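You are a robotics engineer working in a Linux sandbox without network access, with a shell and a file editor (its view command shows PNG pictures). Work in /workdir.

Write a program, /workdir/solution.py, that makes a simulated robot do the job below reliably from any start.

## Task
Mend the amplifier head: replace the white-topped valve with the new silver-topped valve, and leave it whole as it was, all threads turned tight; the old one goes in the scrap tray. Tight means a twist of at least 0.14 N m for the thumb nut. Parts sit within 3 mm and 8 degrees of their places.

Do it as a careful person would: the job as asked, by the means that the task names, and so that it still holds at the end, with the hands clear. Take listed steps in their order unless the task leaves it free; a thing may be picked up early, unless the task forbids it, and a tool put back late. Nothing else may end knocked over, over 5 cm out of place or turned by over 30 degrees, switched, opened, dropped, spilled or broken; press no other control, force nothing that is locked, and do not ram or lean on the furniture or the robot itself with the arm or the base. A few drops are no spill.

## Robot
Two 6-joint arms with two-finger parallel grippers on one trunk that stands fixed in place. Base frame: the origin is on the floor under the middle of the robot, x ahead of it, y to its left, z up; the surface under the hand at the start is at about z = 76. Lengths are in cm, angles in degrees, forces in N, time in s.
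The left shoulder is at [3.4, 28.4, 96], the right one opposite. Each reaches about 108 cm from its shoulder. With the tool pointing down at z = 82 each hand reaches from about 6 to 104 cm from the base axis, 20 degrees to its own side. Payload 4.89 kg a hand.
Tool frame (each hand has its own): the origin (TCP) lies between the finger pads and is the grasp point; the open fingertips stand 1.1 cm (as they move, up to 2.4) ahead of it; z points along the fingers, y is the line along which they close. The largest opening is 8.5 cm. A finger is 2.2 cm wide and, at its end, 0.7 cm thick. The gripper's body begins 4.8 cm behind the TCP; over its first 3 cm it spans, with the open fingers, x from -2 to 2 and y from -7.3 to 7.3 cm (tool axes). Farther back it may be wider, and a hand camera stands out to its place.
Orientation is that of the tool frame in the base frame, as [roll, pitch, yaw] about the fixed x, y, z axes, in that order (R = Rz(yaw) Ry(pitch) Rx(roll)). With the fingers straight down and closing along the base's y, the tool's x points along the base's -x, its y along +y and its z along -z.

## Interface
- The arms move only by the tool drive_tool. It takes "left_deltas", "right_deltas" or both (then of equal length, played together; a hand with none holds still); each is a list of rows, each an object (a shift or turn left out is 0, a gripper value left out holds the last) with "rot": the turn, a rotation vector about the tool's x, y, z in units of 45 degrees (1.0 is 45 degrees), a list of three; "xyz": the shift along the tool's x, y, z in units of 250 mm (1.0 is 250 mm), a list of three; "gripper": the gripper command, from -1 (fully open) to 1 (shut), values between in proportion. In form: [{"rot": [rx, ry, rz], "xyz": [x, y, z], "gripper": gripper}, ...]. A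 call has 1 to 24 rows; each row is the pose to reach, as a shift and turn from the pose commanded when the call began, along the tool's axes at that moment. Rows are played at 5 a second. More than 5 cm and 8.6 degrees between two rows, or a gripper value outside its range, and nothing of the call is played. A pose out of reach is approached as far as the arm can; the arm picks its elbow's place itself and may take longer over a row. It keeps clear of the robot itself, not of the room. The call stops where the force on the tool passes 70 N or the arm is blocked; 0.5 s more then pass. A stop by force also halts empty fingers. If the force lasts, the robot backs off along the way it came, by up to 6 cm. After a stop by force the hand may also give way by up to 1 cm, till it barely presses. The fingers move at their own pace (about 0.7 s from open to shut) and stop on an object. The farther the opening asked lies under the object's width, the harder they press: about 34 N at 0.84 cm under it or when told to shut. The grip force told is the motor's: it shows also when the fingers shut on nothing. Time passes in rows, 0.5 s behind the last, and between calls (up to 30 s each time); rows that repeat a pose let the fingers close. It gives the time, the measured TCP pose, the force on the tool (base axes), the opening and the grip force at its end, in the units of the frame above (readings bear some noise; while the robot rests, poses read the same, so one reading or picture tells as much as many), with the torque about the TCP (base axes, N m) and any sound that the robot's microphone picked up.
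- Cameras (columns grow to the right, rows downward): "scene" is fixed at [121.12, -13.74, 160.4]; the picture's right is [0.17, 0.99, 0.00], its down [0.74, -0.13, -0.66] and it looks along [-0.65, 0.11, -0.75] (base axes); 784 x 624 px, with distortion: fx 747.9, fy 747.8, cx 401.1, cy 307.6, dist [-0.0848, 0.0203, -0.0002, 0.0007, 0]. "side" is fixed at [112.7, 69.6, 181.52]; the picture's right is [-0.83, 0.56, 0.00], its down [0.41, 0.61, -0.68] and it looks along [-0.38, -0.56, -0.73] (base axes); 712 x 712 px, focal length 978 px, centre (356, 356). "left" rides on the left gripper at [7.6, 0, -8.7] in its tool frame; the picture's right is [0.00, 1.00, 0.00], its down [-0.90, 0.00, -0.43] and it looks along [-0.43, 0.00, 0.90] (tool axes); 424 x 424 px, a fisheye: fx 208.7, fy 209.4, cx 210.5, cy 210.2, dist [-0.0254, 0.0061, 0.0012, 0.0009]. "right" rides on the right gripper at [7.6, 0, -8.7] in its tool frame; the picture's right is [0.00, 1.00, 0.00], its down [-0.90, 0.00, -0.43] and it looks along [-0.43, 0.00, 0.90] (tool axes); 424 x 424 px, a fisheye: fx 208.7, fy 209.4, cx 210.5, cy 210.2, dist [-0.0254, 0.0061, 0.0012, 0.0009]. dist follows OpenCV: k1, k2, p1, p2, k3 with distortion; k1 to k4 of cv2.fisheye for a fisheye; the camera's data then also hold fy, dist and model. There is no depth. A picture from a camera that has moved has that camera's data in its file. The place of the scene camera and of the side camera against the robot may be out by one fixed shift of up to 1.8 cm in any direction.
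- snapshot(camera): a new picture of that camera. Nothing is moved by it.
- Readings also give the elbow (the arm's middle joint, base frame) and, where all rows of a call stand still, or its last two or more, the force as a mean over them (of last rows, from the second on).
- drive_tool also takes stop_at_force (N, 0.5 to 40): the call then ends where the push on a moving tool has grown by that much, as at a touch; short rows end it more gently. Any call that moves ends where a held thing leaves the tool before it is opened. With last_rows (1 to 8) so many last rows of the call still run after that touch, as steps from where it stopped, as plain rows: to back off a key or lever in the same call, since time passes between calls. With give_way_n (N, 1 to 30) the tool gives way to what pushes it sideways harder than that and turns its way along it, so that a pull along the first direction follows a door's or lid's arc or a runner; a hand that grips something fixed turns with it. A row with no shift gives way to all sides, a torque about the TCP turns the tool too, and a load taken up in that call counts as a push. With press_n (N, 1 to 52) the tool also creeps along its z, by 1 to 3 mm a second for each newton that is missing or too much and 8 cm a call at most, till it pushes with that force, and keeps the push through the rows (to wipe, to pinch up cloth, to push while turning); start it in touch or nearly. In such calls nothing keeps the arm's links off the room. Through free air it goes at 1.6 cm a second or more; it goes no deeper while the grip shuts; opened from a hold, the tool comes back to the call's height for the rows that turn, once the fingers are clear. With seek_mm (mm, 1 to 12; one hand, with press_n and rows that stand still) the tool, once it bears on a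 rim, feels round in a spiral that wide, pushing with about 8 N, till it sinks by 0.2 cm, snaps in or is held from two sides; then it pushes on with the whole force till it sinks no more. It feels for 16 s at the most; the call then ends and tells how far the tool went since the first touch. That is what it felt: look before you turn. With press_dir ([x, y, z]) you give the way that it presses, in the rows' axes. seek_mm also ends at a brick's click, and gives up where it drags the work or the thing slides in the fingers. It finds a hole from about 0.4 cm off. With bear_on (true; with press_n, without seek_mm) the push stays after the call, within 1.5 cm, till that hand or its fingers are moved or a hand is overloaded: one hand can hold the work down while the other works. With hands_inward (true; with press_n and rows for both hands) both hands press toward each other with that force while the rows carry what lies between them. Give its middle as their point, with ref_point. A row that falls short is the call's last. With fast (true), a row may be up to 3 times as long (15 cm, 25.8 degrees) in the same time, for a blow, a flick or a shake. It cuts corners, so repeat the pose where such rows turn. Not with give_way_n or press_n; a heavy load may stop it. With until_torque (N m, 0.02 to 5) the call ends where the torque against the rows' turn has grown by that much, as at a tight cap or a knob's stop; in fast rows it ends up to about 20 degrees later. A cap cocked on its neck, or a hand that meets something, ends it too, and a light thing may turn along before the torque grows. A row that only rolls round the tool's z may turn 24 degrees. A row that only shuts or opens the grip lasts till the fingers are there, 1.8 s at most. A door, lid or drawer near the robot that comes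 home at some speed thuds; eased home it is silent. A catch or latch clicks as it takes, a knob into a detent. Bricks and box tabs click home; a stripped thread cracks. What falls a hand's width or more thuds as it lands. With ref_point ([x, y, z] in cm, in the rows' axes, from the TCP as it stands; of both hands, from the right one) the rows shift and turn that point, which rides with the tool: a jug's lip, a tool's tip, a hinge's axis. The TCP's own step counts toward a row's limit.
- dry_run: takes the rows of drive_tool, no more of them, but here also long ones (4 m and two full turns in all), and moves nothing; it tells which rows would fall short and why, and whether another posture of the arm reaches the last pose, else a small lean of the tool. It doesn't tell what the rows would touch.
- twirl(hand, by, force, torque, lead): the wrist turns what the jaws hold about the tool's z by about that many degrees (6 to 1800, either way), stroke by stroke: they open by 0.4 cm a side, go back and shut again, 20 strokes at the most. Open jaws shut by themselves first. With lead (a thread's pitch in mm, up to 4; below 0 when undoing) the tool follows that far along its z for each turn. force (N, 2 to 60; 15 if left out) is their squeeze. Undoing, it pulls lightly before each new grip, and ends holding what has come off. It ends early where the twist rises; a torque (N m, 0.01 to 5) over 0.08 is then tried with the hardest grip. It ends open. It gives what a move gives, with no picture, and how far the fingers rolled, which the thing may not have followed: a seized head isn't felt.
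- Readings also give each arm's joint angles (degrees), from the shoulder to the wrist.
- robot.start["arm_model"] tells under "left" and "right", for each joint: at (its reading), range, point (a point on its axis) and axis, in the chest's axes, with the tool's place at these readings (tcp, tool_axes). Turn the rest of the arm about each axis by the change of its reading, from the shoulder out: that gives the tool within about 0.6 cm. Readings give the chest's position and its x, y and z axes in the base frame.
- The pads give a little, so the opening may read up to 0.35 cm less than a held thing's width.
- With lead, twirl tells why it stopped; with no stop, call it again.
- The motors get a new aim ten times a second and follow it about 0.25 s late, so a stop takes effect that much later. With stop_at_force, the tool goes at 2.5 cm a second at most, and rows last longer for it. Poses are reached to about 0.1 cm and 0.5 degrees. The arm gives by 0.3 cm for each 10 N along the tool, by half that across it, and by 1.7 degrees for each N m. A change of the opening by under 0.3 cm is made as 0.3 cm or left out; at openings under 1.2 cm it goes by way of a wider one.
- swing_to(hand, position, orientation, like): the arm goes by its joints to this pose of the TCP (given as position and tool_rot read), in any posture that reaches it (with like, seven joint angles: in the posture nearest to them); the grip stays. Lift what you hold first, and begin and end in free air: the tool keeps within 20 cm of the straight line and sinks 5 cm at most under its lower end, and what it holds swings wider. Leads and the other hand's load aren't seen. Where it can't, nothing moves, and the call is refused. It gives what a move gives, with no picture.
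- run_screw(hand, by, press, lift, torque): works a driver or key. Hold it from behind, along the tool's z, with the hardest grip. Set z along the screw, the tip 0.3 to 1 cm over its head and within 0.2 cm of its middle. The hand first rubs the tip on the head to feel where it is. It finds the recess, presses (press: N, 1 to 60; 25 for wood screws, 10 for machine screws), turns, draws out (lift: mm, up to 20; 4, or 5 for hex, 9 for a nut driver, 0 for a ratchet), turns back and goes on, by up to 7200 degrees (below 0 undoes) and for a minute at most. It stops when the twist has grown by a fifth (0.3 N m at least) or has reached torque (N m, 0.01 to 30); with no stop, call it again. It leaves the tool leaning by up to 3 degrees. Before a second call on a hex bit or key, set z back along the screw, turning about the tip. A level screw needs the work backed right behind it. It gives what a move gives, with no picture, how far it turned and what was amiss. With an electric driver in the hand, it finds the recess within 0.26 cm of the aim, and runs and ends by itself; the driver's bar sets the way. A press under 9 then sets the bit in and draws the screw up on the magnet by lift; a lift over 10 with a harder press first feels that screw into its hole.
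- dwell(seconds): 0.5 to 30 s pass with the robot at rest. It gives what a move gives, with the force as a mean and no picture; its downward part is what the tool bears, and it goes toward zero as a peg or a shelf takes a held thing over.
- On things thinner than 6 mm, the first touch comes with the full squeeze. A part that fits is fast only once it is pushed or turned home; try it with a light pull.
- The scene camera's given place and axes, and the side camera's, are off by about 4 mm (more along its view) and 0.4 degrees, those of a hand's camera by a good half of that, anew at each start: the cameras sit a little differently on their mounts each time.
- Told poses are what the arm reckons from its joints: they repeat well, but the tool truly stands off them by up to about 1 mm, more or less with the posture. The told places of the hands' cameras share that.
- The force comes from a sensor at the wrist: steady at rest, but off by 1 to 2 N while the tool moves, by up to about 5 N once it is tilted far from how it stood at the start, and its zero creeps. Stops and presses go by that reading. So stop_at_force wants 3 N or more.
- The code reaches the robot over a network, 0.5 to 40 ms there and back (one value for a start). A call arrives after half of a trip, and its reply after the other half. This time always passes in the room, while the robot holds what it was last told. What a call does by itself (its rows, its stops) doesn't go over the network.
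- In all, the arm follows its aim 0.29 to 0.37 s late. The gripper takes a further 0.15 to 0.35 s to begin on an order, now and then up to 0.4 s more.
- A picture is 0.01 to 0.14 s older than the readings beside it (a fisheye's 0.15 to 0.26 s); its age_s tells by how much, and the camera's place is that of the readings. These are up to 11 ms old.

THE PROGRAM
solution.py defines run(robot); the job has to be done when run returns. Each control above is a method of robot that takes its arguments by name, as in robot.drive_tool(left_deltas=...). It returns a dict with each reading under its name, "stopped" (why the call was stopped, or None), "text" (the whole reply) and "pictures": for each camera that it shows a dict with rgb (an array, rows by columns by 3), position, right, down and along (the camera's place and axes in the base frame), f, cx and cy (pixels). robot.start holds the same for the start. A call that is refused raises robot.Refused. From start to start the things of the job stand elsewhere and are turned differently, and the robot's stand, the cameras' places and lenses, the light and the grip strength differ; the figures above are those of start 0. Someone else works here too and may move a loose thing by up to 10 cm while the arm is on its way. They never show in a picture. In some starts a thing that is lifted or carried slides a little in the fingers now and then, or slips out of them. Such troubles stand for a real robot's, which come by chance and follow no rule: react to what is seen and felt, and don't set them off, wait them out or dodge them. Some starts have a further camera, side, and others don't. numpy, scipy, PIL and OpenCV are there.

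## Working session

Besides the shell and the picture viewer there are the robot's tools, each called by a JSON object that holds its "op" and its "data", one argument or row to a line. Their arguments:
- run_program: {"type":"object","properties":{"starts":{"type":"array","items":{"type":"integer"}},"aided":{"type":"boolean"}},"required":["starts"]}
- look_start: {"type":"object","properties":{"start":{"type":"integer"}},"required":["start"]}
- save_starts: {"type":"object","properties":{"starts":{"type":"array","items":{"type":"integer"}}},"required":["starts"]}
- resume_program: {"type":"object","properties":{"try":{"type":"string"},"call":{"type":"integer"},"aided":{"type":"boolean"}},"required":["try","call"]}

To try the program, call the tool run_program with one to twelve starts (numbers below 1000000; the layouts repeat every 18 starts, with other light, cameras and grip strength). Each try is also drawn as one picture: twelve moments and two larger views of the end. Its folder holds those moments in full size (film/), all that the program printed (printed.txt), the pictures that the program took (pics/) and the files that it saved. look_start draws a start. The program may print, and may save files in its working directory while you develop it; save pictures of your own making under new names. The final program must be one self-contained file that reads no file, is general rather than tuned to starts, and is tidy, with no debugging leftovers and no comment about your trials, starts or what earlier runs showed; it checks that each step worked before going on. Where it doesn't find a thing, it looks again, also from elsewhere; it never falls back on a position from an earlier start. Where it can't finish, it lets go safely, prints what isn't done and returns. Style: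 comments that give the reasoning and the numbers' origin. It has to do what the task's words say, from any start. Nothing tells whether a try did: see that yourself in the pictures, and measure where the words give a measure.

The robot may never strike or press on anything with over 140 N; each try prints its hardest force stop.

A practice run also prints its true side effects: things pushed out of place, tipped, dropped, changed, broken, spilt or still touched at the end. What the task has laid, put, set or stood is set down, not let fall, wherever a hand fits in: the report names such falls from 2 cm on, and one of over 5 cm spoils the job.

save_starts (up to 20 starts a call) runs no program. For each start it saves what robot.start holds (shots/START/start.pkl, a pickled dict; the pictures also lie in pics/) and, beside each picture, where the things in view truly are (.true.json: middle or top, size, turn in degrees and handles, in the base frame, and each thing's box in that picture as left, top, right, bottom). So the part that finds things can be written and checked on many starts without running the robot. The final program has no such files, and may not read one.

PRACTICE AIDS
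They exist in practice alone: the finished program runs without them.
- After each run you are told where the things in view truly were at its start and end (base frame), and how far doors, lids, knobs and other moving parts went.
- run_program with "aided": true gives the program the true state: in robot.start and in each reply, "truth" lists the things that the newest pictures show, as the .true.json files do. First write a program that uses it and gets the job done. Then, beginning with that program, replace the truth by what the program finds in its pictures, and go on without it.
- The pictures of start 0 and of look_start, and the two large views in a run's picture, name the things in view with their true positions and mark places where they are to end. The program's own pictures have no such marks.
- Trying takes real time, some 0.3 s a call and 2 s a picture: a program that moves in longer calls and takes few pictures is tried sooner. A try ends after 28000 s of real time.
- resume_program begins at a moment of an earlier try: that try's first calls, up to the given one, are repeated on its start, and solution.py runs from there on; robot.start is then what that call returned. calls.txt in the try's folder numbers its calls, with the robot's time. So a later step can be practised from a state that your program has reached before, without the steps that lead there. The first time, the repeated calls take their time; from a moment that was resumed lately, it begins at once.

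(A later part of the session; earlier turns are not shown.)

```bash
cd /workdir; cat src/p3_hand.py; cat src/dbg.py
```

```text
# ---------------------------------------------------------------------------------------- hands

WIDE_OPEN = 8.5
TRAVEL_HEIGHT = STUD_TOP + 5.0        # the fingertips, 2.4 cm under the TCP, clear the highest thing


def fingertip(opening):
    """How far the fingertips stand ahead of the TCP; they swing forward as they close."""
    return float(np.interp(opening, [2.2, 3.2, 6.0, WIDE_OPEN], [2.35, 2.29, 1.84, 1.05]))


def gripper_balls(opening):
    """The gripper as balls in the tool frame: rows of x, y, z and radius."""
    balls = [(7.6, 0, -8.7, 2.5), (4, 0, -9.5, 2.5)]                             # camera and bracket
    balls += [(0, 0, z, 4.5) for z in (-10, -14, -18)]                           # body and flange
    for side in (-1, 1):
        inner = opening / 2
        balls += [(x, side * (inner + 0.35), fingertip(opening) - 0.35 - back, 0.35)
                  for x in (-0.75, 0, 0.75) for back in (0, 0.7, 1.4)]           # fingertips
        balls += [(0, side * (inner + 0.7), fingertip(opening) - 3.3, 1.1),      # fingers and their links
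                  (0, side * (inner + 1.3), fingertip(opening) - 5.0, 1.6),
                  (0, side * 5.3, -6.8, 2.0), (0, side * 2.0, -6.8, 2.0)]
    return np.array(balls, float)


class Hand:
    """One arm with its gripper and camera."""

    # From robot.start['arm_model']: upper arm plus forearm less a little, as a straight elbow
    # follows badly; the wrist's three links; the last joint's range less a little.
    STRETCH, WRIST_ASIDE, WRIST_LINK, WRIST_TO_TCP, ROLL_RANGE = 80.7, 13.4, 10.0, 24.2, 165.0

    def __init__(self, robot, name):
        self.robot, self.name = robot, name
        self.side = 1 if name == 'left' else -1
        self.base = np.add(robot.start['chest position'], robot.start['arm_model'][name]['point'][0])
        self.rest = Pose(np.array([48.0, 45.0 * self.side, TABLE + 34]))        # out of the other's way
        self.mount = np.zeros(6)      # its camera's error
        self.studs = None             # the two nuts' tops, as this arm reckons them
        self.held_width = None
        self.load = None              # points of what it holds, in the tool frame
        self.read(robot.start)
        self.resume()

    # ---- what the arm can do

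    def wrist(self, pose):
        """For a pose: the bearing of the arm, the wrist's two joints, and the last joint's angle."""
        axes = pose.axes
        second = pose.place - self.WRIST_TO_TCP * axes[:, 2]
        aside = np.arcsin(min(1.0, self.WRIST_ASIDE / gap(second, self.base)))
        arm = bearing(second - self.base) + self.side * np.degrees(aside)
        link = np.cross(axes[:, 2], heading(arm + 90))
        link /= np.linalg.norm(link)
        roll = pose.yaw - arm
        roll += wrap(bearing(-link @ axes) - roll)
        return arm, second - self.WRIST_LINK * link, second, roll

    def overreach(self, pose):
        arm, first, _, _ = self.wrist(pose)
        return np.hypot((first - self.base) @ heading(arm), first[2] - self.base[2]) - self.STRETCH

    def reaches(self, pose, spare=0.0):
        _, first, _, roll = self.wrist(pose)
        return (self.overreach(pose) < -spare and abs(roll) < self.ROLL_RANGE - 5 * spare
                and first[2] > TABLE + 10)           # the joint's housing stays off the bench

    def unwound(self, pose):
        """The same pose, with the yaw that lies within the wrist's range."""
        arm = self.wrist(pose)[0]
        return replace(pose, yaw=arm + wrap(pose.yaw - arm))

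    def drawn_in(self, pose):
        """The pose, brought nearer to the shoulder if it is out of reach."""
        while self.overreach(pose) > 0:
            pose = pose.shifted(0.5 * heading(bearing(self.base - pose.place)))
        return pose

    def clearance(self, pose, opening, things, load=np.empty((0, 3))):
        """The least distance to any of the things from gripper, wrist and load (points in the tool frame)."""
        balls = gripper_balls(opening)
        _, first, second, _ = self.wrist(pose)
        centres = np.vstack([first, second, pose.place + np.vstack([balls[:, :3], load]) @ pose.axes.T])
        radii = np.r_[7.0, 7.0, balls[:, 3], np.zeros(len(load))]
        return min(((thing.distance(centres) - radii).min() for thing in things), default=np.inf)

    # ---- readings

    def read(self, reply):
        self.reply = reply
        self.place = np.array(reply[f'{self.name}_position'], float)
        self.axes = Rotation.from_euler('xyz', reply[f'{self.name}_tool_rot'], degrees=True).as_matrix()
        self.force = np.array(reply[f'{self.name}_contact_force'], float)
        self.width = reply[f'{self.name}_width']
        return reply

    def resume(self):
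        """Go on from where the tool is. Rows count from the last aim, which a stop leaves about here."""
        self.aim = self.place, self.axes
        joints = self.reply[f'{self.name}_joint angles']
        wound = joints[-1] - joints[0]
        yaw = wound + wrap(bearing(self.axes[:, 1]) - 90 - wound)
        lean = np.degrees(np.arctan2(-self.axes[:, 2] @ heading(yaw), -self.axes[2, 2]))
        self.pose = Pose(self.place, yaw, lean)

    def look(self):
        self.play([self.pose] * 2, WIDE_OPEN)        # the picture is up to 0.26 s old: be at rest
        picture = self.robot.snapshot(camera=self.name)['pictures'][self.name]
        return View(picture).mounted(self.mount)

    # ---- moves

    def play(self, poses, opening=None, **options):
        """One call of drive_tool. Returns why it was stopped, or None."""
        place, axes = self.aim
        rows = [{'xyz': ((pose.place - place) @ axes / 25).tolist(),
                 'rot': (Rotation.from_matrix(axes.T @ pose.axes).as_rotvec(degrees=True) / 45).tolist()}
                for pose in poses]
        if opening is not None:
            rows = [dict(row, gripper=1 - 2 * opening / WIDE_OPEN) for row in rows]
        stopped = self.read(self.robot.drive_tool(**{f'{self.name}_deltas': rows}, **options))['stopped']
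        dbg_call(self, poses, opening, options) #dbg
        if stopped or 'press_n' in options or np.linalg.norm(self.place - poses[-1].place) > 0.4:
            self.resume()
        else:
            self.pose, self.aim = poses[-1], (poses[-1].place, poses[-1].axes)
        self.check_hold()
        return stopped

    def check_hold(self):
        if self.held_width is not None and self.width < self.held_width - 0.7:
            self.held_width = None
            raise Lost('it has slipped out of the fingers')

    def line(self, start, goal, step, roll_step=7.0):
        """Evenly spaced poses; a row may go 5 cm and 8.6 degrees."""
        swing = np.hypot((goal.yaw - start.yaw) / roll_step, (goal.lean - start.lean) / 7.0)
        count = int(np.ceil(max(np.linalg.norm(goal.place - start.place) / step, swing, 1)))
        return [start.toward(goal, k / count) for k in range(1, count + 1)]

    def follow(self, poses, opening=None, **options):
        for k in range(0, len(poses), 24):
            stopped = self.play(poses[k:k + 24], opening, **options)
            if stopped:
                return stopped
        return None

    def move(self, goal, opening=None, step=3.0):
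        """A straight move through free air."""
        stopped = self.follow(self.line(self.pose, goal, step), opening)
        if stopped:
            raise Trouble(f'the {self.name} hand was stopped: {stopped}')

    def feel(self, goal, force=4.0, step=0.2):
        """A slow straight move that ends at a touch. Returns whether there was one."""
        return self.follow(self.line(self.pose, goal, step), stop_at_force=force) is not None

    def travel(self, goal, opening=None, height=TRAVEL_HEIGHT):
        """Up to a safe height, across, and down to the goal."""
        step = 3.0 if self.held_width else 4.0
        start, over = (pose.at(max(pose.place[2], height)) for pose in (self.pose, goal))
        if start.place[2] > self.pose.place[2] + 0.3:
            self.move(self.drawn_in(start), step=step)
        across = [self.drawn_in(pose) for pose in self.line(self.pose, over, step)]
        stopped = self.follow(across + self.line(across[-1], goal, step), opening)
        if stopped:
            raise Trouble(f'the {self.name} hand was stopped: {stopped}')

    def settle(self, goal):
        """Come down the last bit to a goal, making up for the millimetre that the joints lag."""
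        self.move(goal.shifted(UP * 0.8))
        self.aim = self.place, self.axes
        self.move(goal)

    def press(self, force, poses=None, **options):
        """Push straight down with a force, standing still or through poses."""
        return self.play(poses or [self.pose] * 4, press_n=force, press_dir=(-UP @ self.aim[1]).tolist(), **options)

    def open(self, opening):
        self.held_width = None
        self.play([self.pose] * 2, opening)

    def grasp(self, thing, width):
        """Shut the fingers on a thing that is about so wide."""
        self.play([self.pose] * 2, 0.0)
        if abs(self.width - width) > 0.5:
            raise Lost(f'the fingers closed to {self.width} cm, not on the thing')
        self.held_width = self.width
        self.load = (np.vstack(thing.parts()) - self.pose.place) @ self.pose.axes

    def lowest(self, pose):
        """How low the load reaches at a pose."""
        return pose.place[2] + (self.load @ pose.axes[2]).min()

    def twirl(self, **options):
        self.held_width = None
        reply = self.read(self.robot.twirl(hand=self.name, **options))
        dbg_call(self, None, None, options) #dbg
        self.resume()
        return reply


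import time, traceback, pickle
np.set_printoptions(precision=2, suppress=True, linewidth=250, legacy='1.25')
_D = {'t': 0.0, 'n': 0, 'truth': [], 'log': None}
def _f(x):
    if isinstance(x, (float, np.floating)): return f'{x:.2f}'
    if isinstance(x, (list, tuple)): return '(' + ' '.join(_f(y) for y in x) + ')'
    if isinstance(x, dict): return ' '.join(f'{k}={_f(v)}' for k, v in x.items())
    return str(x)
def dbg(*a, mark='*'):
    if _D['log'] is None: _D['log'] = open('log.txt', 'w')
    _D['log'].write(f"{mark}{_D['n']} [{_D['t']:.0f}] " + ' '.join(_f(x) for x in a) + '\n'); _D['log'].flush()
def dbg_start(robot):
    _D['robot'] = robot; _D['t0'] = time.time()
    for name in ('drive_tool', 'snapshot', 'twirl', 'dwell'):
        def wrapped(_g=getattr(robot, name), _name=name, **kw):
            r = _g(**kw); _D['n'] += 1
            _D['t'] = r.get('time_s', _D['t'])
            if _name == 'snapshot':
                _D['truth'] = r.get('truth', []); dbg('snap', kw['camera'], mark=' ')
            return r
        setattr(robot, name, wrapped)
def dbg_call(h, poses, opening, options):
    r = h.reply
    extra = {k: v for k, v in r.items() if k not in ('text', 'truth', 'pictures', 'time_s', 'stopped') and not k.startswith(('left_', 'right_', 'chest'))}
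    goal = '' if poses is None else f'{len(poses)}x {poses[-1].place} {poses[-1].yaw:.0f} {poses[-1].lean:.0f} err {h.place - poses[-1].place}'
    dbg(h.name[0], goal or h.place, f'o={opening} w={h.width} gf={r[h.name + "_grasp_force"]} f={h.force} m={r[h.name + "_moment"][2]}', {k: v for k, v in options.items() if k != 'press_dir'}, extra, r['stopped'] or '', mark='!' if extra.get('heard') or (r['stopped'] and 'stop_at_force' not in options) or poses is None else ' ')
def dbg_truth(name, thing, hand=None):
    if hand is not None: hand.robot.snapshot(camera=hand.name)
    key = {'new valve': 'silver', 'white': 'white', 'cage': 'valve cage', 'tray': 'scrap tray', 'holder': 'valve holder'}.get(name, 'thumb nut')
    t = [t for t in _D['truth'] if t['name'].startswith(key)]
    if hand is None and t: t = [min(t, key=lambda t: gap(t['centre'], thing.place))]
    dbg('  truth', name, thing.place, thing.yaw, [(np.array(x['centre']), x['yaw'], x['tilt']) for x in t])
def dbg_fail(): dbg(traceback.format_exc()[-1200:])
def dbg_end(job):
    dbg('END real', time.time() - _D['t0'])
```

```bash
cd /workdir; sed -n 1,330p src/p4_job.py
```

```text
# ------------------------------------------------------------------------------------------ job

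GOOD_FIT = 0.42           # true outlines score 0.5 to 0.8, chance ones under 0.4
NUT_GRIP = 2.55           # the TCP over a gripped nut's foot: the fingertips end 0.2 cm above it
VALVE_GRIP = 5.6          # the pads' middle over a standing valve's foot, on the glass
PAD_MIDDLE = 1.65         # ahead of the TCP, with the fingers nearly shut
SLANT = 45.0              # half of the quarter turn that stands a lying valve up
TIGHT = 0.22              # N m; half as much again as the task's 0.14


def attempt(step, *arguments, times=4):
    """Do a step, and begin it anew when a thing slips or is not where it was."""
    for left in reversed(range(times)):
        try:
            return step(*arguments)
        except Lost as trouble:
            dbg('again', step.__name__, trouble) #dbg
            if not left:
                raise


class Job:

    def __init__(self, robot):
        self.hands = self.right, self.left = Hand(robot, 'right'), Hand(robot, 'left')
        self.things = {}          # by name, all that is known to stand on the bench
        self.bench = Patch([65.0, 0.0, TABLE], 60, 0.5)
        self.bare = np.zeros(self.bench.points.shape[:2], bool)
        self.cage_feel = None     # the hand and pose that touched the seated cage, and the height felt
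        self.nut_feel = {}

    # ---- looking

    def use(self, hand):
        """Get the other hand out of this one's way."""
        for other in self.hands:
            if other is not hand and gap(other.pose.place, other.rest.place) > 1:
                other.travel(other.rest, WIDE_OPEN)
        return hand

    def nearer_hand(self, place):
        return min(self.hands, key=lambda hand: gap(hand.base, place))

    def others(self, *names):
        return [thing for name, thing in self.things.items() if name not in names]

    def look_at(self, hand, place, yaw=0.0, height=TRAVEL_HEIGHT):
        """A view from over a place. It also brings the map of the bench up to date."""
        pose = Pose(at_height(place + 1.5 * heading(yaw), height), yaw)
        self.use(hand).travel(hand.drawn_in(hand.unwound(pose)), WIDE_OPEN)
        view = hand.look()
        if 'amp' in self.things:
            self.note_bench(view)
        return view

    def note_bench(self, view):
        tall = [self.things[name] for name in ('amp', 'cage') if name in self.things]
        for name, shape, colour in (('holder', HOLDER, is_pale), ('tray', TRAY, is_yellow)):
            for thing in search(view, shape, colour, view.position, 25, tall, most=2)[:1]:
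                if thing.score > 0.5 and view.sees(np.vstack(thing.parts())).all():
                    self.things[name] = thing
        near = np.linalg.norm((self.bench.points - view.position)[..., :2], axis=-1) < 1.1 * (view.position[2] - TABLE)
        wood = evidence(view, self.bench, is_bench, self.things.values()) * near
        self.bare = np.where(np.abs(wood) > 0.2, wood > 0, self.bare)

    def find(self, name, shapes, colour, around):
        """Find a loose thing on the bench: first around a place, then all round the amp."""
        amp = self.things['amp']
        self.things.pop(name, None)
        tall = [self.things[other] for other in ('amp', 'cage') if other in self.things]
        places = [around] + [amp.place + along * heading(amp.yaw) + across * heading(amp.yaw + 90)
                             for along, across in ((22, 0), (0, 10), (-22, 0), (38, 0), (15, -14), (-15, -14))]
        for place in places:
            view = self.look_at(self.nearer_hand(place), place, height=TABLE + 24)
            fits = [thing for shape in shapes for thing in search(view, shape, colour, place, 22, tall)]
            dbg('find', name, [(f.place, f.yaw, f.score) for f in fits if f.score > 0.3]) #dbg
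            for guess in sorted(fits, key=lambda thing: -thing.score)[:3]:
                if guess.score > GOOD_FIT - 0.05 and (thing := self.confirm(guess, colour, tall)):
                    self.things[name] = thing
                    dbg_truth(name, thing) #dbg
                    return thing
        raise Trouble(f'the {name} is not to be found')

    def confirm(self, guess, colour, hidden):
        """Look from two sides: only the right shape at the right height fits both views in one place."""
        hand = self.nearer_hand(guess.place)
        fits = []
        for yaw in (0, -80 * hand.side):
            view = self.look_at(hand, guess.place, yaw)
            thing = fit(view, guess, colour, 2.0, hidden)
            fits.append(top_end_first(view, thing) if thing.shape is LYING_VALVE else thing)
        first, second = fits
        twist = wrap(second.yaw - first.yaw, guess.shape.period or 360)
        dbg('confirm', [(f.place, f.yaw, f.score) for f in fits]) #dbg
        if min(first.score, second.score) < GOOD_FIT or gap(first.place, second.place) > 0.9 or abs(twist) > 15:
            return None
        return Thing(guess.shape, (first.place + second.place) / 2, first.yaw + twist / 2, second.score)

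    def survey(self):
        """Find the amp by its red deck and its nuts, and learn each camera's error."""
        for hand, place in ((self.right, (70, -8)), (self.left, (70, 20)), (self.right, (55, -30))):
            deck = find_deck(self.look_at(hand, at_height(place, TABLE), height=TABLE + 32))
            if deck is not None:
                break
        else:
            raise Trouble('the amplifier is not to be found')
        for hand in self.hands:
            self.calibrate(hand, deck)
            first, second = hand.studs
            middle, yaw = (first + second) / 2, bearing(second - first)
            self.things['amp'] = Thing(AMP, at_height(middle, TABLE), yaw)
            self.things['cage'] = Thing(CAGE, at_height(middle, DECK_TOP), yaw)
            for aside in (8, 24):
                self.look_at(hand, middle + [-4.0, aside * hand.side, 0.0], height=TABLE + 26)

    def calibrate(self, hand, deck):
        for yaw, height in ((0, 8), (-70, 6), (70, 6), (0, 12)):
            view = self.look_at(hand, deck + [0.0, 4.0 * hand.side, 0.0], yaw, NUT_TOP + height)
            nuts = find_nut_pair(view, deck)
            if nuts:
                break
        else:
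            raise Trouble('the thumb nuts are not to be found')
        # From just over its own nut, where the hand will work: the arm's error changes with its posture.
        over = Pose(nuts[self.hands.index(hand)] + UP * 3.4)
        pictures = [view.picture]
        for turned in (-135, -45, 45, 135):
            pose = hand.drawn_in(replace(over, yaw=hand.wrist(over)[0] + turned))
            hand.travel(pose, WIDE_OPEN, height=over.place[2])
            pictures.append(hand.look().picture)
        hand.mount, hand.studs, misses = solve_mount(pictures, nuts)
        dbg('mount', hand.name, hand.mount, hand.studs, misses) #dbg
        if np.median(misses) > 0.08:
            raise Trouble('the views of the nuts disagree')

    # ---- taking, carrying and setting down

    def free_spot(self, shape, yaw, near, margin, plan, leave_out):
        """The first answer of plan(spot) over the spots of bare bench with room for a shape, nearest first."""
        taken = self.bench.cover([part for thing in self.others(leave_out) for part in thing.parts()]) > 0
        bare = self.bare.copy()
        if leave_out in self.things:                 # the bench under the thing itself counts as bare
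            own = self.bench.cover(self.things[leave_out].parts()) > 0
            bare |= ndimage.binary_dilation(own, iterations=4)
        room = ndimage.distance_transform_edt(ndimage.binary_closing(bare) & ~taken) * self.bench.cell
        size = np.ptp(shape.points, axis=0)
        foot = Patch(np.zeros(3), size[0], self.bench.cell).cover(Thing(shape, np.zeros(3), yaw).parts()) > 0.3
        spots = self.bench.points[::2, ::2][ndimage.minimum_filter(room, footprint=foot)[::2, ::2] >= margin]
        for spot in spots[np.argsort(np.linalg.norm((spots - near)[:, :2], axis=1))][:400]:
            if (answer := plan(spot)) is not None:
                return answer
        return None

    def fits(self, hand, pose, opening, name, spare=0.3):
        """Whether a hand can come to a pose along its fingers, clear of all but the named thing."""
        others = self.others(name)
        return (hand.reaches(pose, spare) and hand.reaches(pose.back(6), spare)
                and min(hand.clearance(pose.back(d), opening, others) for d in (0, 2, 4, 6)) > spare)

    def take(self, hand, name, pose, opening, width, refit):
        """Grip a loose thing at pose. It may have been moved, so look once more from just short of it."""
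        thing = self.things[name]
        hover = pose.back(6)
        while hand.clearance(hover, WIDE_OPEN, self.others(name)) < 0.5:
            hover = hover.back(1)
        self.use(hand).travel(hover, WIDE_OPEN)
        seen = refit(hand.look(), thing)
        dbg('take', name, thing.place, thing.yaw, '->', seen.place, seen.yaw, seen.score); dbg_truth(name, seen) #dbg
        if seen.score < GOOD_FIT - 0.05 or gap(seen.place, thing.place) > 1.0:
            raise Lost(f'the {name} is no longer where it was')
        twist = wrap(seen.yaw - thing.yaw, 180) if thing.shape.period else 0.0
        pose = Pose(seen.place + turn('z', twist) @ (pose.place - thing.place), pose.yaw + twist, pose.lean)
        self.close_on(hand, seen, pose, opening, width)
        del self.things[name]

    def close_on(self, hand, thing, pose, opening, width):
        hand.move(pose.back(5), opening)
        hand.open(opening)
        hand.aim = hand.place, hand.axes             # makes up for what the joints lag
        try:
            if hand.feel(pose, force=6.0, step=0.4):
                raise Lost('the fingers met something on their way down')
            hand.grasp(thing, width)
        except Lost:
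            hand.open(opening)
            hand.move(hand.pose.back(5))
            raise

    def carry(self, hand, goal):
        """Take the load to a pose, no higher than needed: what slips then falls least."""
        things = list(self.things.values())
        height = max(hand.pose.place[2], goal.place[2])
        while height < TABLE + 30:
            way = [hand.drawn_in(pose) for pose in hand.line(hand.pose.at(height), goal.at(height), 1.5)]
            if all(hand.lowest(pose) > TABLE + 1.5 and hand.clearance(pose, hand.width, things, hand.load) > 0.9
                   for pose in way):
                break
            height += 0.5
        hand.travel(goal, height=height)

    def set_down(self, hand, pose, opening, floor=TABLE):
        """Set the load down by touch under a pose, let go and draw back."""
        pose = pose.shifted(UP * (floor - hand.lowest(pose)))
        self.carry(hand, pose.shifted(UP * 2.5))
        if not hand.feel(pose.shifted(-UP * 0.8), force=3.5):
            raise Trouble('there is nothing to set it on')
        dbg('set down at', hand.place - pose.place) #dbg
        hand.open(opening)
        hand.move(hand.pose.back(2), step=0.5)
        hand.move(hand.pose.back(4))

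    def park(self, hand, name, shape, yaw, near, opening):
        """Put an upright load down on the free spot nearest to a place."""
        foot = hand.pose.place + hand.pose.axes @ hand.load.mean(axis=0)
        foot[2] = hand.lowest(hand.pose)

        def plan(spot):
            pose = hand.pose.shifted(spot - foot)
            pose = hand.unwound(replace(pose, yaw=0.0)) if not shape.period and not pose.lean else pose
            return (spot, pose) if self.fits(hand, pose, opening, name, 0.8) else None

        found = self.free_spot(shape, yaw, near, 2.5, plan, name) or self.free_spot(shape, yaw, near, 1.0, plan, name)
        if found is None:
            raise Trouble(f'there is no room for the {name}')
        self.set_down(hand, found[1], opening)
        self.things[name] = Thing(shape, found[0], yaw)

    def stance(self, points, yaw, hands):
        """A hand, yaw and lean for a grip from above that reach all points. Leaning adds to the reach."""
        for lean in (0, 8, 16, 24):
            options = [(hand, [hand.unwound(Pose(point, either, lean)) for point in points])
                       for hand in hands for either in (yaw, yaw + 180)]
            for hand, poses in sorted(options, key=lambda o: (hands.index(o[0]), abs(o[0].wrist(o[1][0])[3]))):
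                if all(hand.reaches(pose) for pose in poses):
                    return hand, poses[0].yaw, lean
        raise Trouble('neither hand reaches there')

    def feel_height(self, hand, pose, opening):
        """Rest the fingertips on what is under them near a pose; returns the TCP's height then."""
        self.use(hand).travel(pose.shifted(UP * 1.5), opening, height=min(TRAVEL_HEIGHT, pose.place[2] + 3.5))
        hand.open(opening)
        if not hand.feel(pose.shifted(-UP * 1.0), step=0.15):
            return -np.inf
        hand.press(4)
        return hand.place[2]

    def in_front(self, across, along):
        """A place on the robot's side of the amp."""
        amp = self.things['amp']
        return amp.place + across * heading(amp.yaw + 90) + along * heading(amp.yaw)

    # ---- the new valve, from lying to standing

    def find_new_valve(self):
        around = self.things['new valve'].place if 'new valve' in self.things else self.in_front(0, 24)
        return self.find('new valve', (LYING_VALVE, STANDING_VALVE), is_grey, around)

    def refit_grey(self, view, thing):
        return fit(view, thing, is_grey, 1.5, [self.things['amp']])

    def slanted_grip(self, hand, valve, spare):
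        """The pose that takes a lying valve by its glass from its top end, or None if it can't be had."""
        grip = valve.place + UP * LYING_AXIS_HEIGHT + 1.2 * heading(valve.yaw)
        pose = hand.unwound(Pose(grip, valve.yaw, SLANT).back(PAD_MIDDLE))
        return pose if self.fits(hand, pose, 4.6, 'new valve', spare) and hand.reaches(pose.at(TRAVEL_HEIGHT)) else None

    def stand_new_valve(self):
        """Get the new valve onto its pins, where a hand can take it by its top."""
        for _ in range(10):
            valve = self.find_new_valve()
            if valve.shape is STANDING_VALVE:
                return valve
            hand = self.nearer_hand(valve.place)
            try:
                if pose := self.slanted_grip(hand, valve, 0.5):
                    self.stand_up(hand, valve, pose)
                elif not self.lay_handily(hand, valve):
                    self.make_room(hand, valve)
            except Lost as trouble:
                dbg('again stand', trouble) #dbg
                self.things.setdefault('new valve', valve)
        raise Trouble('the new valve does not stand up')

    def stand_up(self, hand, valve, grip):
        lean = SLANT - 90 - VALVE_DIP
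        foot = (valve.place + UP * (LYING_AXIS_HEIGHT + 0.14) - VALVE_LENGTH / 2 * heading(valve.yaw) - grip.place) @ grip.axes

        def plan(spot):
            arm = hand.wrist(Pose(spot))[0]
            for yaw in sorted(arm + np.arange(-120, 121, 30), key=lambda yaw: abs(yaw - grip.yaw)):
                pose = Pose(spot - Pose(spot, yaw, lean).axes @ foot, yaw, lean)
                if (self.fits(hand, pose, 4.6, 'new valve', 1.0) and hand.reaches(pose.at(TRAVEL_HEIGHT))
                        and self.fits(hand, Pose(spot + UP * 8, arm), WIDE_OPEN, 'new valve', 1.0)):
                    return spot, pose
            return None

        found = self.free_spot(STANDING_VALVE, 0, valve.place, 3.5, plan, 'new valve')
        if found is None:
            raise Trouble('there is no room to stand the new valve')
        self.take(hand, 'new valve', grip, 4.6, 2 * GLASS_RADIUS, self.refit_grey)
        self.set_down(hand, found[1], 4.6)
        self.things['new valve'] = Thing(STANDING_VALVE, found[0])

    def lay_handily(self, hand, valve):
        """Take the lying valve from above and lay it where and how the slanted grip can be had."""
        height = UP * (NUT_GRIP + 0.15)
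        grips = [(along, hand.unwound(Pose(valve.place + height + along * heading(valve.yaw), valve.yaw + flip)))
                 for along in (0.3, 1.3, -1.9, 2.2) for flip in (0, 180)]
        grips = [(along, pose) for along, pose in grips if self.fits(hand, pose, 4.2, 'new valve', 0.15)]
        if not grips:
            return False
        options = []
        for yaw in np.arange(0, 360, 22.5):
            def plan(spot):
                laid = Thing(LYING_VALVE, spot, yaw)
                if self.slanted_grip(hand, laid, 2.0):
                    for along, grip in grips:
                        pose = hand.unwound(Pose(spot + height + along * heading(yaw), grip.yaw + yaw - valve.yaw))
                        if self.fits(hand, pose, 4.6, 'new valve', 1.0):
                            return gap(spot, valve.place) + abs(pose.yaw - grip.yaw) / 30, laid, along, grip, pose
                return None
            options.append(self.free_spot(LYING_VALVE, yaw, valve.place, 3.0, plan, 'new valve'))
        options = [option for option in options if option]
        if not options:
            raise Trouble('there is no room to turn the new valve')
        _, laid, along, grip, pose = min(options, key=lambda option: option[0])
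        self.take(hand, 'new valve', grip, 4.2, GLASS_RADIUS + BASE_RADIUS, self.refit_grey)
        self.set_down(hand, pose, 4.6)
        self.things['new valve'] = laid
```

```bash
cd /workdir; sed -n '331,$p' src/p4_job.py
```

```text
        return True

    def make_room(self, hand, valve):
        """No finger fits between the valve and the holder: slide the holder a little away."""
        holder = self.things.get('holder')
        if holder is None or holder.distance(np.vstack(valve.parts())).min() > 2.0:
            raise Trouble('the new valve lies where the fingers do not fit')
        aside = heading(valve.yaw + 90)
        shift = 2.0 * aside * np.sign((holder.place - valve.place) @ aside)
        grips = [hand.unwound(Pose(holder.place + UP * 2.0, holder.yaw + turned)) for turned in (0, 90, 180, 270)]
        grips = [pose for pose in grips if self.fits(hand, pose, WIDE_OPEN, 'holder', 0.15)
                 and self.fits(hand, pose.shifted(shift), WIDE_OPEN, 'holder', 0.15)]
        if not grips:
            raise Trouble('the new valve lies where the fingers do not fit')
        grip = max(grips, key=lambda pose: hand.clearance(pose, WIDE_OPEN, self.others('holder')))
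        self.take(hand, 'holder', grip, WIDE_OPEN, 7.0, lambda view, thing: replace(
            seen := fit(view, thing, is_pale, 1.5), yaw=thing.yaw + wrap(seen.yaw - thing.yaw, 90)))
        hand.feel(hand.pose.shifted(shift), force=8.0)
        hand.open(WIDE_OPEN)
        hand.move(hand.pose.back(5))
        self.things['holder'] = replace(holder, place=holder.place + shift)

    # ---- the nuts

    def spin(self, hand, stud, strokes, way):
        """Run a loose nut along its thread in long light strokes; way is 1 to undo and -1 to do up.

        The light grip slips before it could strain the thread. Returns whether the nut met resistance.
        """
        arm = hand.wrist(hand.pose)[0]
        for _ in range(strokes):
            start = Pose(at_height(stud, hand.pose.place[2]), arm - 150 * way)
            hand.open(3.2)
            hand.move(replace(start, yaw=hand.pose.yaw))
            hand.follow(hand.line(hand.pose, start, 1.0, roll_step=22))
            hand.play([start] * 2, 2 * NUT_RADIUS - 0.3)
            end = replace(start, yaw=arm + 150 * way).shifted(UP * way * THREAD_PITCH_MM / 10 * 300 / 360)
            if hand.follow(hand.line(start, end, 1.0, roll_step=22), until_torque=0.08):
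                return True
        return False

    def nut_off(self, i):
        hand = self.use(self.hands[i])
        stud = at_height(hand.studs[i], CAGE_TOP)
        grip = hand.unwound(Pose(stud + UP * NUT_GRIP))
        self.nut_feel[i] = self.feel_height(hand, grip.at(NUT_TOP + fingertip(1.3)), 1.3)
        dbg('nut felt', self.nut_feel[i]) #dbg
        hand.move(hand.pose.shifted(UP * 1.0))
        hand.open(3.6)
        hand.settle(grip)
        hand.twirl(by=-120, lead=-THREAD_PITCH_MM, force=15)
        self.spin(hand, stud, 6, 1)
        for _ in range(4):
            if 'come off' in (hand.twirl(by=-900, lead=-THREAD_PITCH_MM, force=15)['stopped'] or ''):
                break
        else:
            raise Trouble('a thumb nut does not come off')
        hand.grasp(Thing(NUT, hand.place - UP * NUT_GRIP), 2 * NUT_RADIUS)
        hand.move(Pose(stud + UP * (STUD_TOP + 1.2 - CAGE_TOP + NUT_GRIP), hand.pose.yaw), step=0.5)
        self.park(hand, f'nut {i}', NUT, 0, self.in_front(11.5, 11.5 * hand.side), 3.6)

    def refit_nut(self, view, nut):
        nut = fit(view, nut, is_brass, 1.2)
        top, step = fit_disc(view, nut.place + UP * NUT_HEIGHT, NUT_RADIUS, 0.5)
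        dbg('nut disc', nut.score, top - nut.place, step) #dbg
        return replace(nut, place=top - UP * NUT_HEIGHT)

    def nut_on(self, i):
        hand, name = self.use(self.hands[i]), f'nut {i}'
        nut = self.things[name]
        self.take(hand, name, hand.unwound(Pose(nut.place + UP * NUT_GRIP)), 3.6, 2 * NUT_RADIUS, self.refit_nut)
        stud = hand.studs[i]
        on_top = Pose(at_height(stud, STUD_TOP + NUT_GRIP), hand.pose.yaw)
        self.carry(hand, on_top.shifted(UP * 2.0))
        hand.settle(on_top.shifted(UP * 1.0))
        hand.feel(on_top.shifted(-UP * 1.2), step=0.15)
        dbg('nut touch', hand.place - on_top.place) #dbg
        if hand.place[2] > on_top.place[2] - 0.35:
            hand.press(6, seek_mm=4)
            dbg('nut seek', hand.place - on_top.place) #dbg
        hand.twirl(by=280, lead=THREAD_PITCH_MM, force=15, torque=TIGHT)
        self.spin(hand, stud, 5, -1)
        for _ in range(4):
            if 'torque' in (hand.twirl(by=900, lead=THREAD_PITCH_MM, force=15, torque=TIGHT)['stopped'] or ''):
                break
        else:
            raise Trouble('a thumb nut does not tighten')
        hand.open(3.6)
        hand.move(hand.pose.shifted(UP * 2.5))
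        felt = self.feel_height(hand, hand.unwound(Pose(at_height(stud, NUT_TOP + fingertip(1.3)))), 1.3)
        dbg('nut felt', felt, self.nut_feel[i]) #dbg
        hand.move(hand.pose.shifted(UP * 2.0))

    # ---- the cage

    def cage_seat(self, hand):
        return Thing(CAGE, at_height(hand.studs.mean(axis=0), DECK_TOP), bearing(hand.studs[1] - hand.studs[0]))

    def cage_stance(self):
        amp = self.things['amp']
        lifted = at_height(amp.place, STUD_TOP + CAGE_HEIGHT + 0.8)
        return self.stance([lifted], amp.yaw, sorted(self.hands, key=lambda hand: gap(hand.base, lifted)))

    def cage_grip(self, cage, yaw, lean):
        return Pose(cage.place + UP * (CAGE_HEIGHT - 1.7), yaw + wrap(cage.yaw - yaw, 180), lean).back(1.2)

    def feel_cage(self):
        """The height of the cage's top by each stud, as that stud's hand feels it."""
        heights = []
        for i, hand in enumerate(self.hands):
            pose = hand.unwound(Pose(at_height(hand.studs[i], CAGE_TOP + fingertip(3.0)), self.things['amp'].yaw))
            heights.append(self.feel_height(hand, pose, 3.0))
            hand.move(hand.pose.shifted(UP * 2.0))
        dbg('cage felt', heights) #dbg
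        return np.array(heights)

    def cage_off(self):
        hand, yaw, lean = self.cage_stance()
        self.cage_feel = self.feel_cage()
        cage = self.cage_seat(hand)
        grip = self.cage_grip(cage, yaw, lean)
        self.use(hand).travel(grip.back(5), WIDE_OPEN)
        self.close_on(hand, cage, grip, 7.5, CAGE_WIDTH)
        del self.things['cage']
        hand.move(hand.pose.shifted(UP * 2.0), step=0.4)
        self.park(hand, 'cage', CAGE, cage.yaw, self.in_front(13.2, 0), 7.5)

    def refit_cage(self, view, cage):
        seen = fit(view, cage, is_grey, 1.5, [self.things['amp']])
        ends = [seen.place + UP * CAGE_HEIGHT + end * STUD_OFFSET * heading(seen.yaw) for end in (-1, 1)]
        guess = min(ends, key=lambda end: gap(end, view.position))
        hole, step = fit_disc(view, guess, 0.42, 0.8)
        dbg('cage hole', seen.score, hole - guess, step) #dbg
        return replace(seen, place=seen.place + hole - guess)

    def cage_on(self):
        hand, yaw, lean = self.cage_stance()
        self.take(hand, 'cage', self.cage_grip(self.things['cage'], yaw, lean), 7.5, CAGE_WIDTH, self.refit_cage)
        cage = self.cage_seat(hand)
        seat = self.cage_grip(cage, yaw, lean)
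        self.carry(hand, seat.shifted(UP * (STUD_TOP + 1.0 - DECK_TOP)))
        if hand.feel(seat.shifted(UP * 3.0), step=0.5):
            raise Trouble('the cage does not go over the valves')
        hand.settle(seat.shifted(UP * 2.0))
        hand.feel(seat.shifted(-UP * 0.8), step=0.15)
        dbg('cage touch', hand.place - seat.place) #dbg
        if hand.place[2] > seat.place[2] + 0.7:
            hand.press(10, seek_mm=5)
            dbg('cage seek', hand.place - seat.place) #dbg
        hand.open(7.5)
        hand.move(hand.pose.back(5))
        self.things['cage'] = cage
        dbg_truth('cage', cage, hand) #dbg
        for _ in range(3):
            if all([self.seat_cage_end(i) for i in (0, 1)]):
                return
        raise Trouble('the cage does not sit down')

    def seat_cage_end(self, i):
        """Whether the cage is down at this stud. If it rides on the stud's shoulder, rub it about."""
        hand = self.hands[i]
        pose = hand.unwound(Pose(at_height(hand.studs[i], CAGE_TOP + fingertip(3.0)), self.things['amp'].yaw))
        high = self.feel_height(hand, pose, 3.0) - self.cage_feel[i]
        dbg('cage end', i, high) #dbg
        if high > 0.1:
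            star = [hand.pose.shifted(0.3 * heading(155 * k)) for k in range(7) for _ in range(3)]
            hand.press(5, star + [hand.pose] * 3)
            dbg('rubbed', hand.place[2] - self.cage_feel[i]) #dbg
        hand.move(hand.pose.shifted(UP * 2.0))
        return high <= 0.1

    # ---- the swap

    def socket(self, hand, end):
        """Where a seated valve's foot is; end is -1 or 1."""
        seat = self.cage_seat(hand)
        return at_height(seat.place + end * SOCKET_OFFSET * heading(seat.yaw), VALVE_TOP - VALVE_LENGTH)

    def find_white_top(self):
        hand = self.nearer_hand(self.things['amp'].place)
        for yaw in (0, 30, -30):
            view = self.look_at(hand, self.things['amp'].place, yaw)
            white = {end: whiteness(view, self.socket(hand, end) + UP * VALVE_LENGTH) for end in (-1, 1)}
            dbg('white', white) #dbg
            if max(white.values()) > 2 * min(white.values()):
                return max(white, key=white.get)
        raise Trouble('neither valve shows a white top')

    def old_valve_out(self, end):
        amp = self.things['amp']
        tray = self.find('tray', (TRAY,), is_yellow, self.things['tray'].place if 'tray' in self.things else amp.place)
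        hand = self.nearer_hand(tray.place)
        valve = Thing(STANDING_VALVE, self.socket(hand, end))
        _, yaw, lean = self.stance([valve.place + UP * (VALVE_GRIP + PAD_MIDDLE + 8)], amp.yaw, [hand])
        grip = Pose(valve.place + UP * VALVE_GRIP, yaw, lean).back(PAD_MIDDLE)
        foot = (valve.place - grip.place) @ grip.axes
        options = []
        for way in np.arange(0, 360, 15):
            pose = hand.unwound(Pose(at_height(tray.place, TABLE + 1.3) - 3.8 * heading(way), way, 60))
            pose = hand.unwound(pose.shifted(-pose.axes @ foot))
            if self.fits(hand, pose, 4.4, 'tray', 1.0) and hand.reaches(pose.at(TRAVEL_HEIGHT)):
                options.append(pose)
        if not options:
            raise Trouble('the scrap tray cannot be reached')
        self.use(hand).travel(grip.back(5), 4.6)
        self.close_on(hand, valve, grip, 4.6, 2 * GLASS_RADIUS)
        hand.move(hand.pose.shifted(UP * 2.0), step=0.4)
        self.set_down(hand, min(options, key=lambda pose: abs(pose.yaw - yaw)), 4.4, TABLE + 0.4)
        dbg_truth('white', tray, hand) #dbg

    def new_valve_in(self, end):
        amp = self.things['amp']
        valve = self.stand_new_valve()
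        over = self.socket(self.left, end) + UP * (VALVE_GRIP + PAD_MIDDLE + 8)
        hand, yaw, lean = self.stance([over, valve.place + UP * 14], amp.yaw, [self.nearer_hand(valve.place)])
        grips = [Pose(valve.place + UP * VALVE_GRIP, yaw + turned, lean).back(PAD_MIDDLE) for turned in (0, 45, -45, 90, -90)]
        grips = [pose for pose in grips if self.fits(hand, pose, 4.6, 'new valve')]
        if not grips:
            raise Trouble('the new valve stands where the fingers do not fit')
        self.take(hand, 'new valve', grips[0], 4.6, 2 * GLASS_RADIUS, self.refit_grey)
        seat = Pose(self.socket(hand, end) + UP * VALVE_GRIP, yaw, lean).back(PAD_MIDDLE)
        self.carry(hand, seat.shifted(UP * 4.0))
        hand.settle(seat.shifted(UP * 2.5))
        hand.feel(seat.shifted(-UP * 0.8), step=0.15)
        dbg('valve touch', hand.place - seat.place) #dbg
        if hand.place[2] > seat.place[2] + 0.5:
            hand.press(10, seek_mm=5)
            dbg('valve seek', hand.place - seat.place) #dbg
        hand.press(29, [hand.pose] * 10)
        dbg('valve pushed', hand.place - seat.place, hand.reply.get('heard')) #dbg
        hand.move(hand.pose.shifted(UP * 0.05))
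        hand.open(4.4)
        hand.move(hand.pose.back(5))
        dbg_truth('new valve', valve, hand) #dbg

    # ---- all of it

    def work(self):
        self.survey()
        self.stand_new_valve()
        for i in (1, 0):
            self.nut_off(i)
        self.cage_off()
        end = self.find_white_top()
        self.old_valve_out(end)
        attempt(self.new_valve_in, end)
        self.cage_on()
        for i in (1, 0):
            self.nut_on(i)
        self.use(None)


def run(robot):
    dbg_start(robot) #dbg
    job = Job(robot)
    try:
        job.work()
    except Trouble as trouble:
        dbg_fail() #dbg
        print(f'Not done: {trouble}.')
    dbg_end(job) #dbg
```

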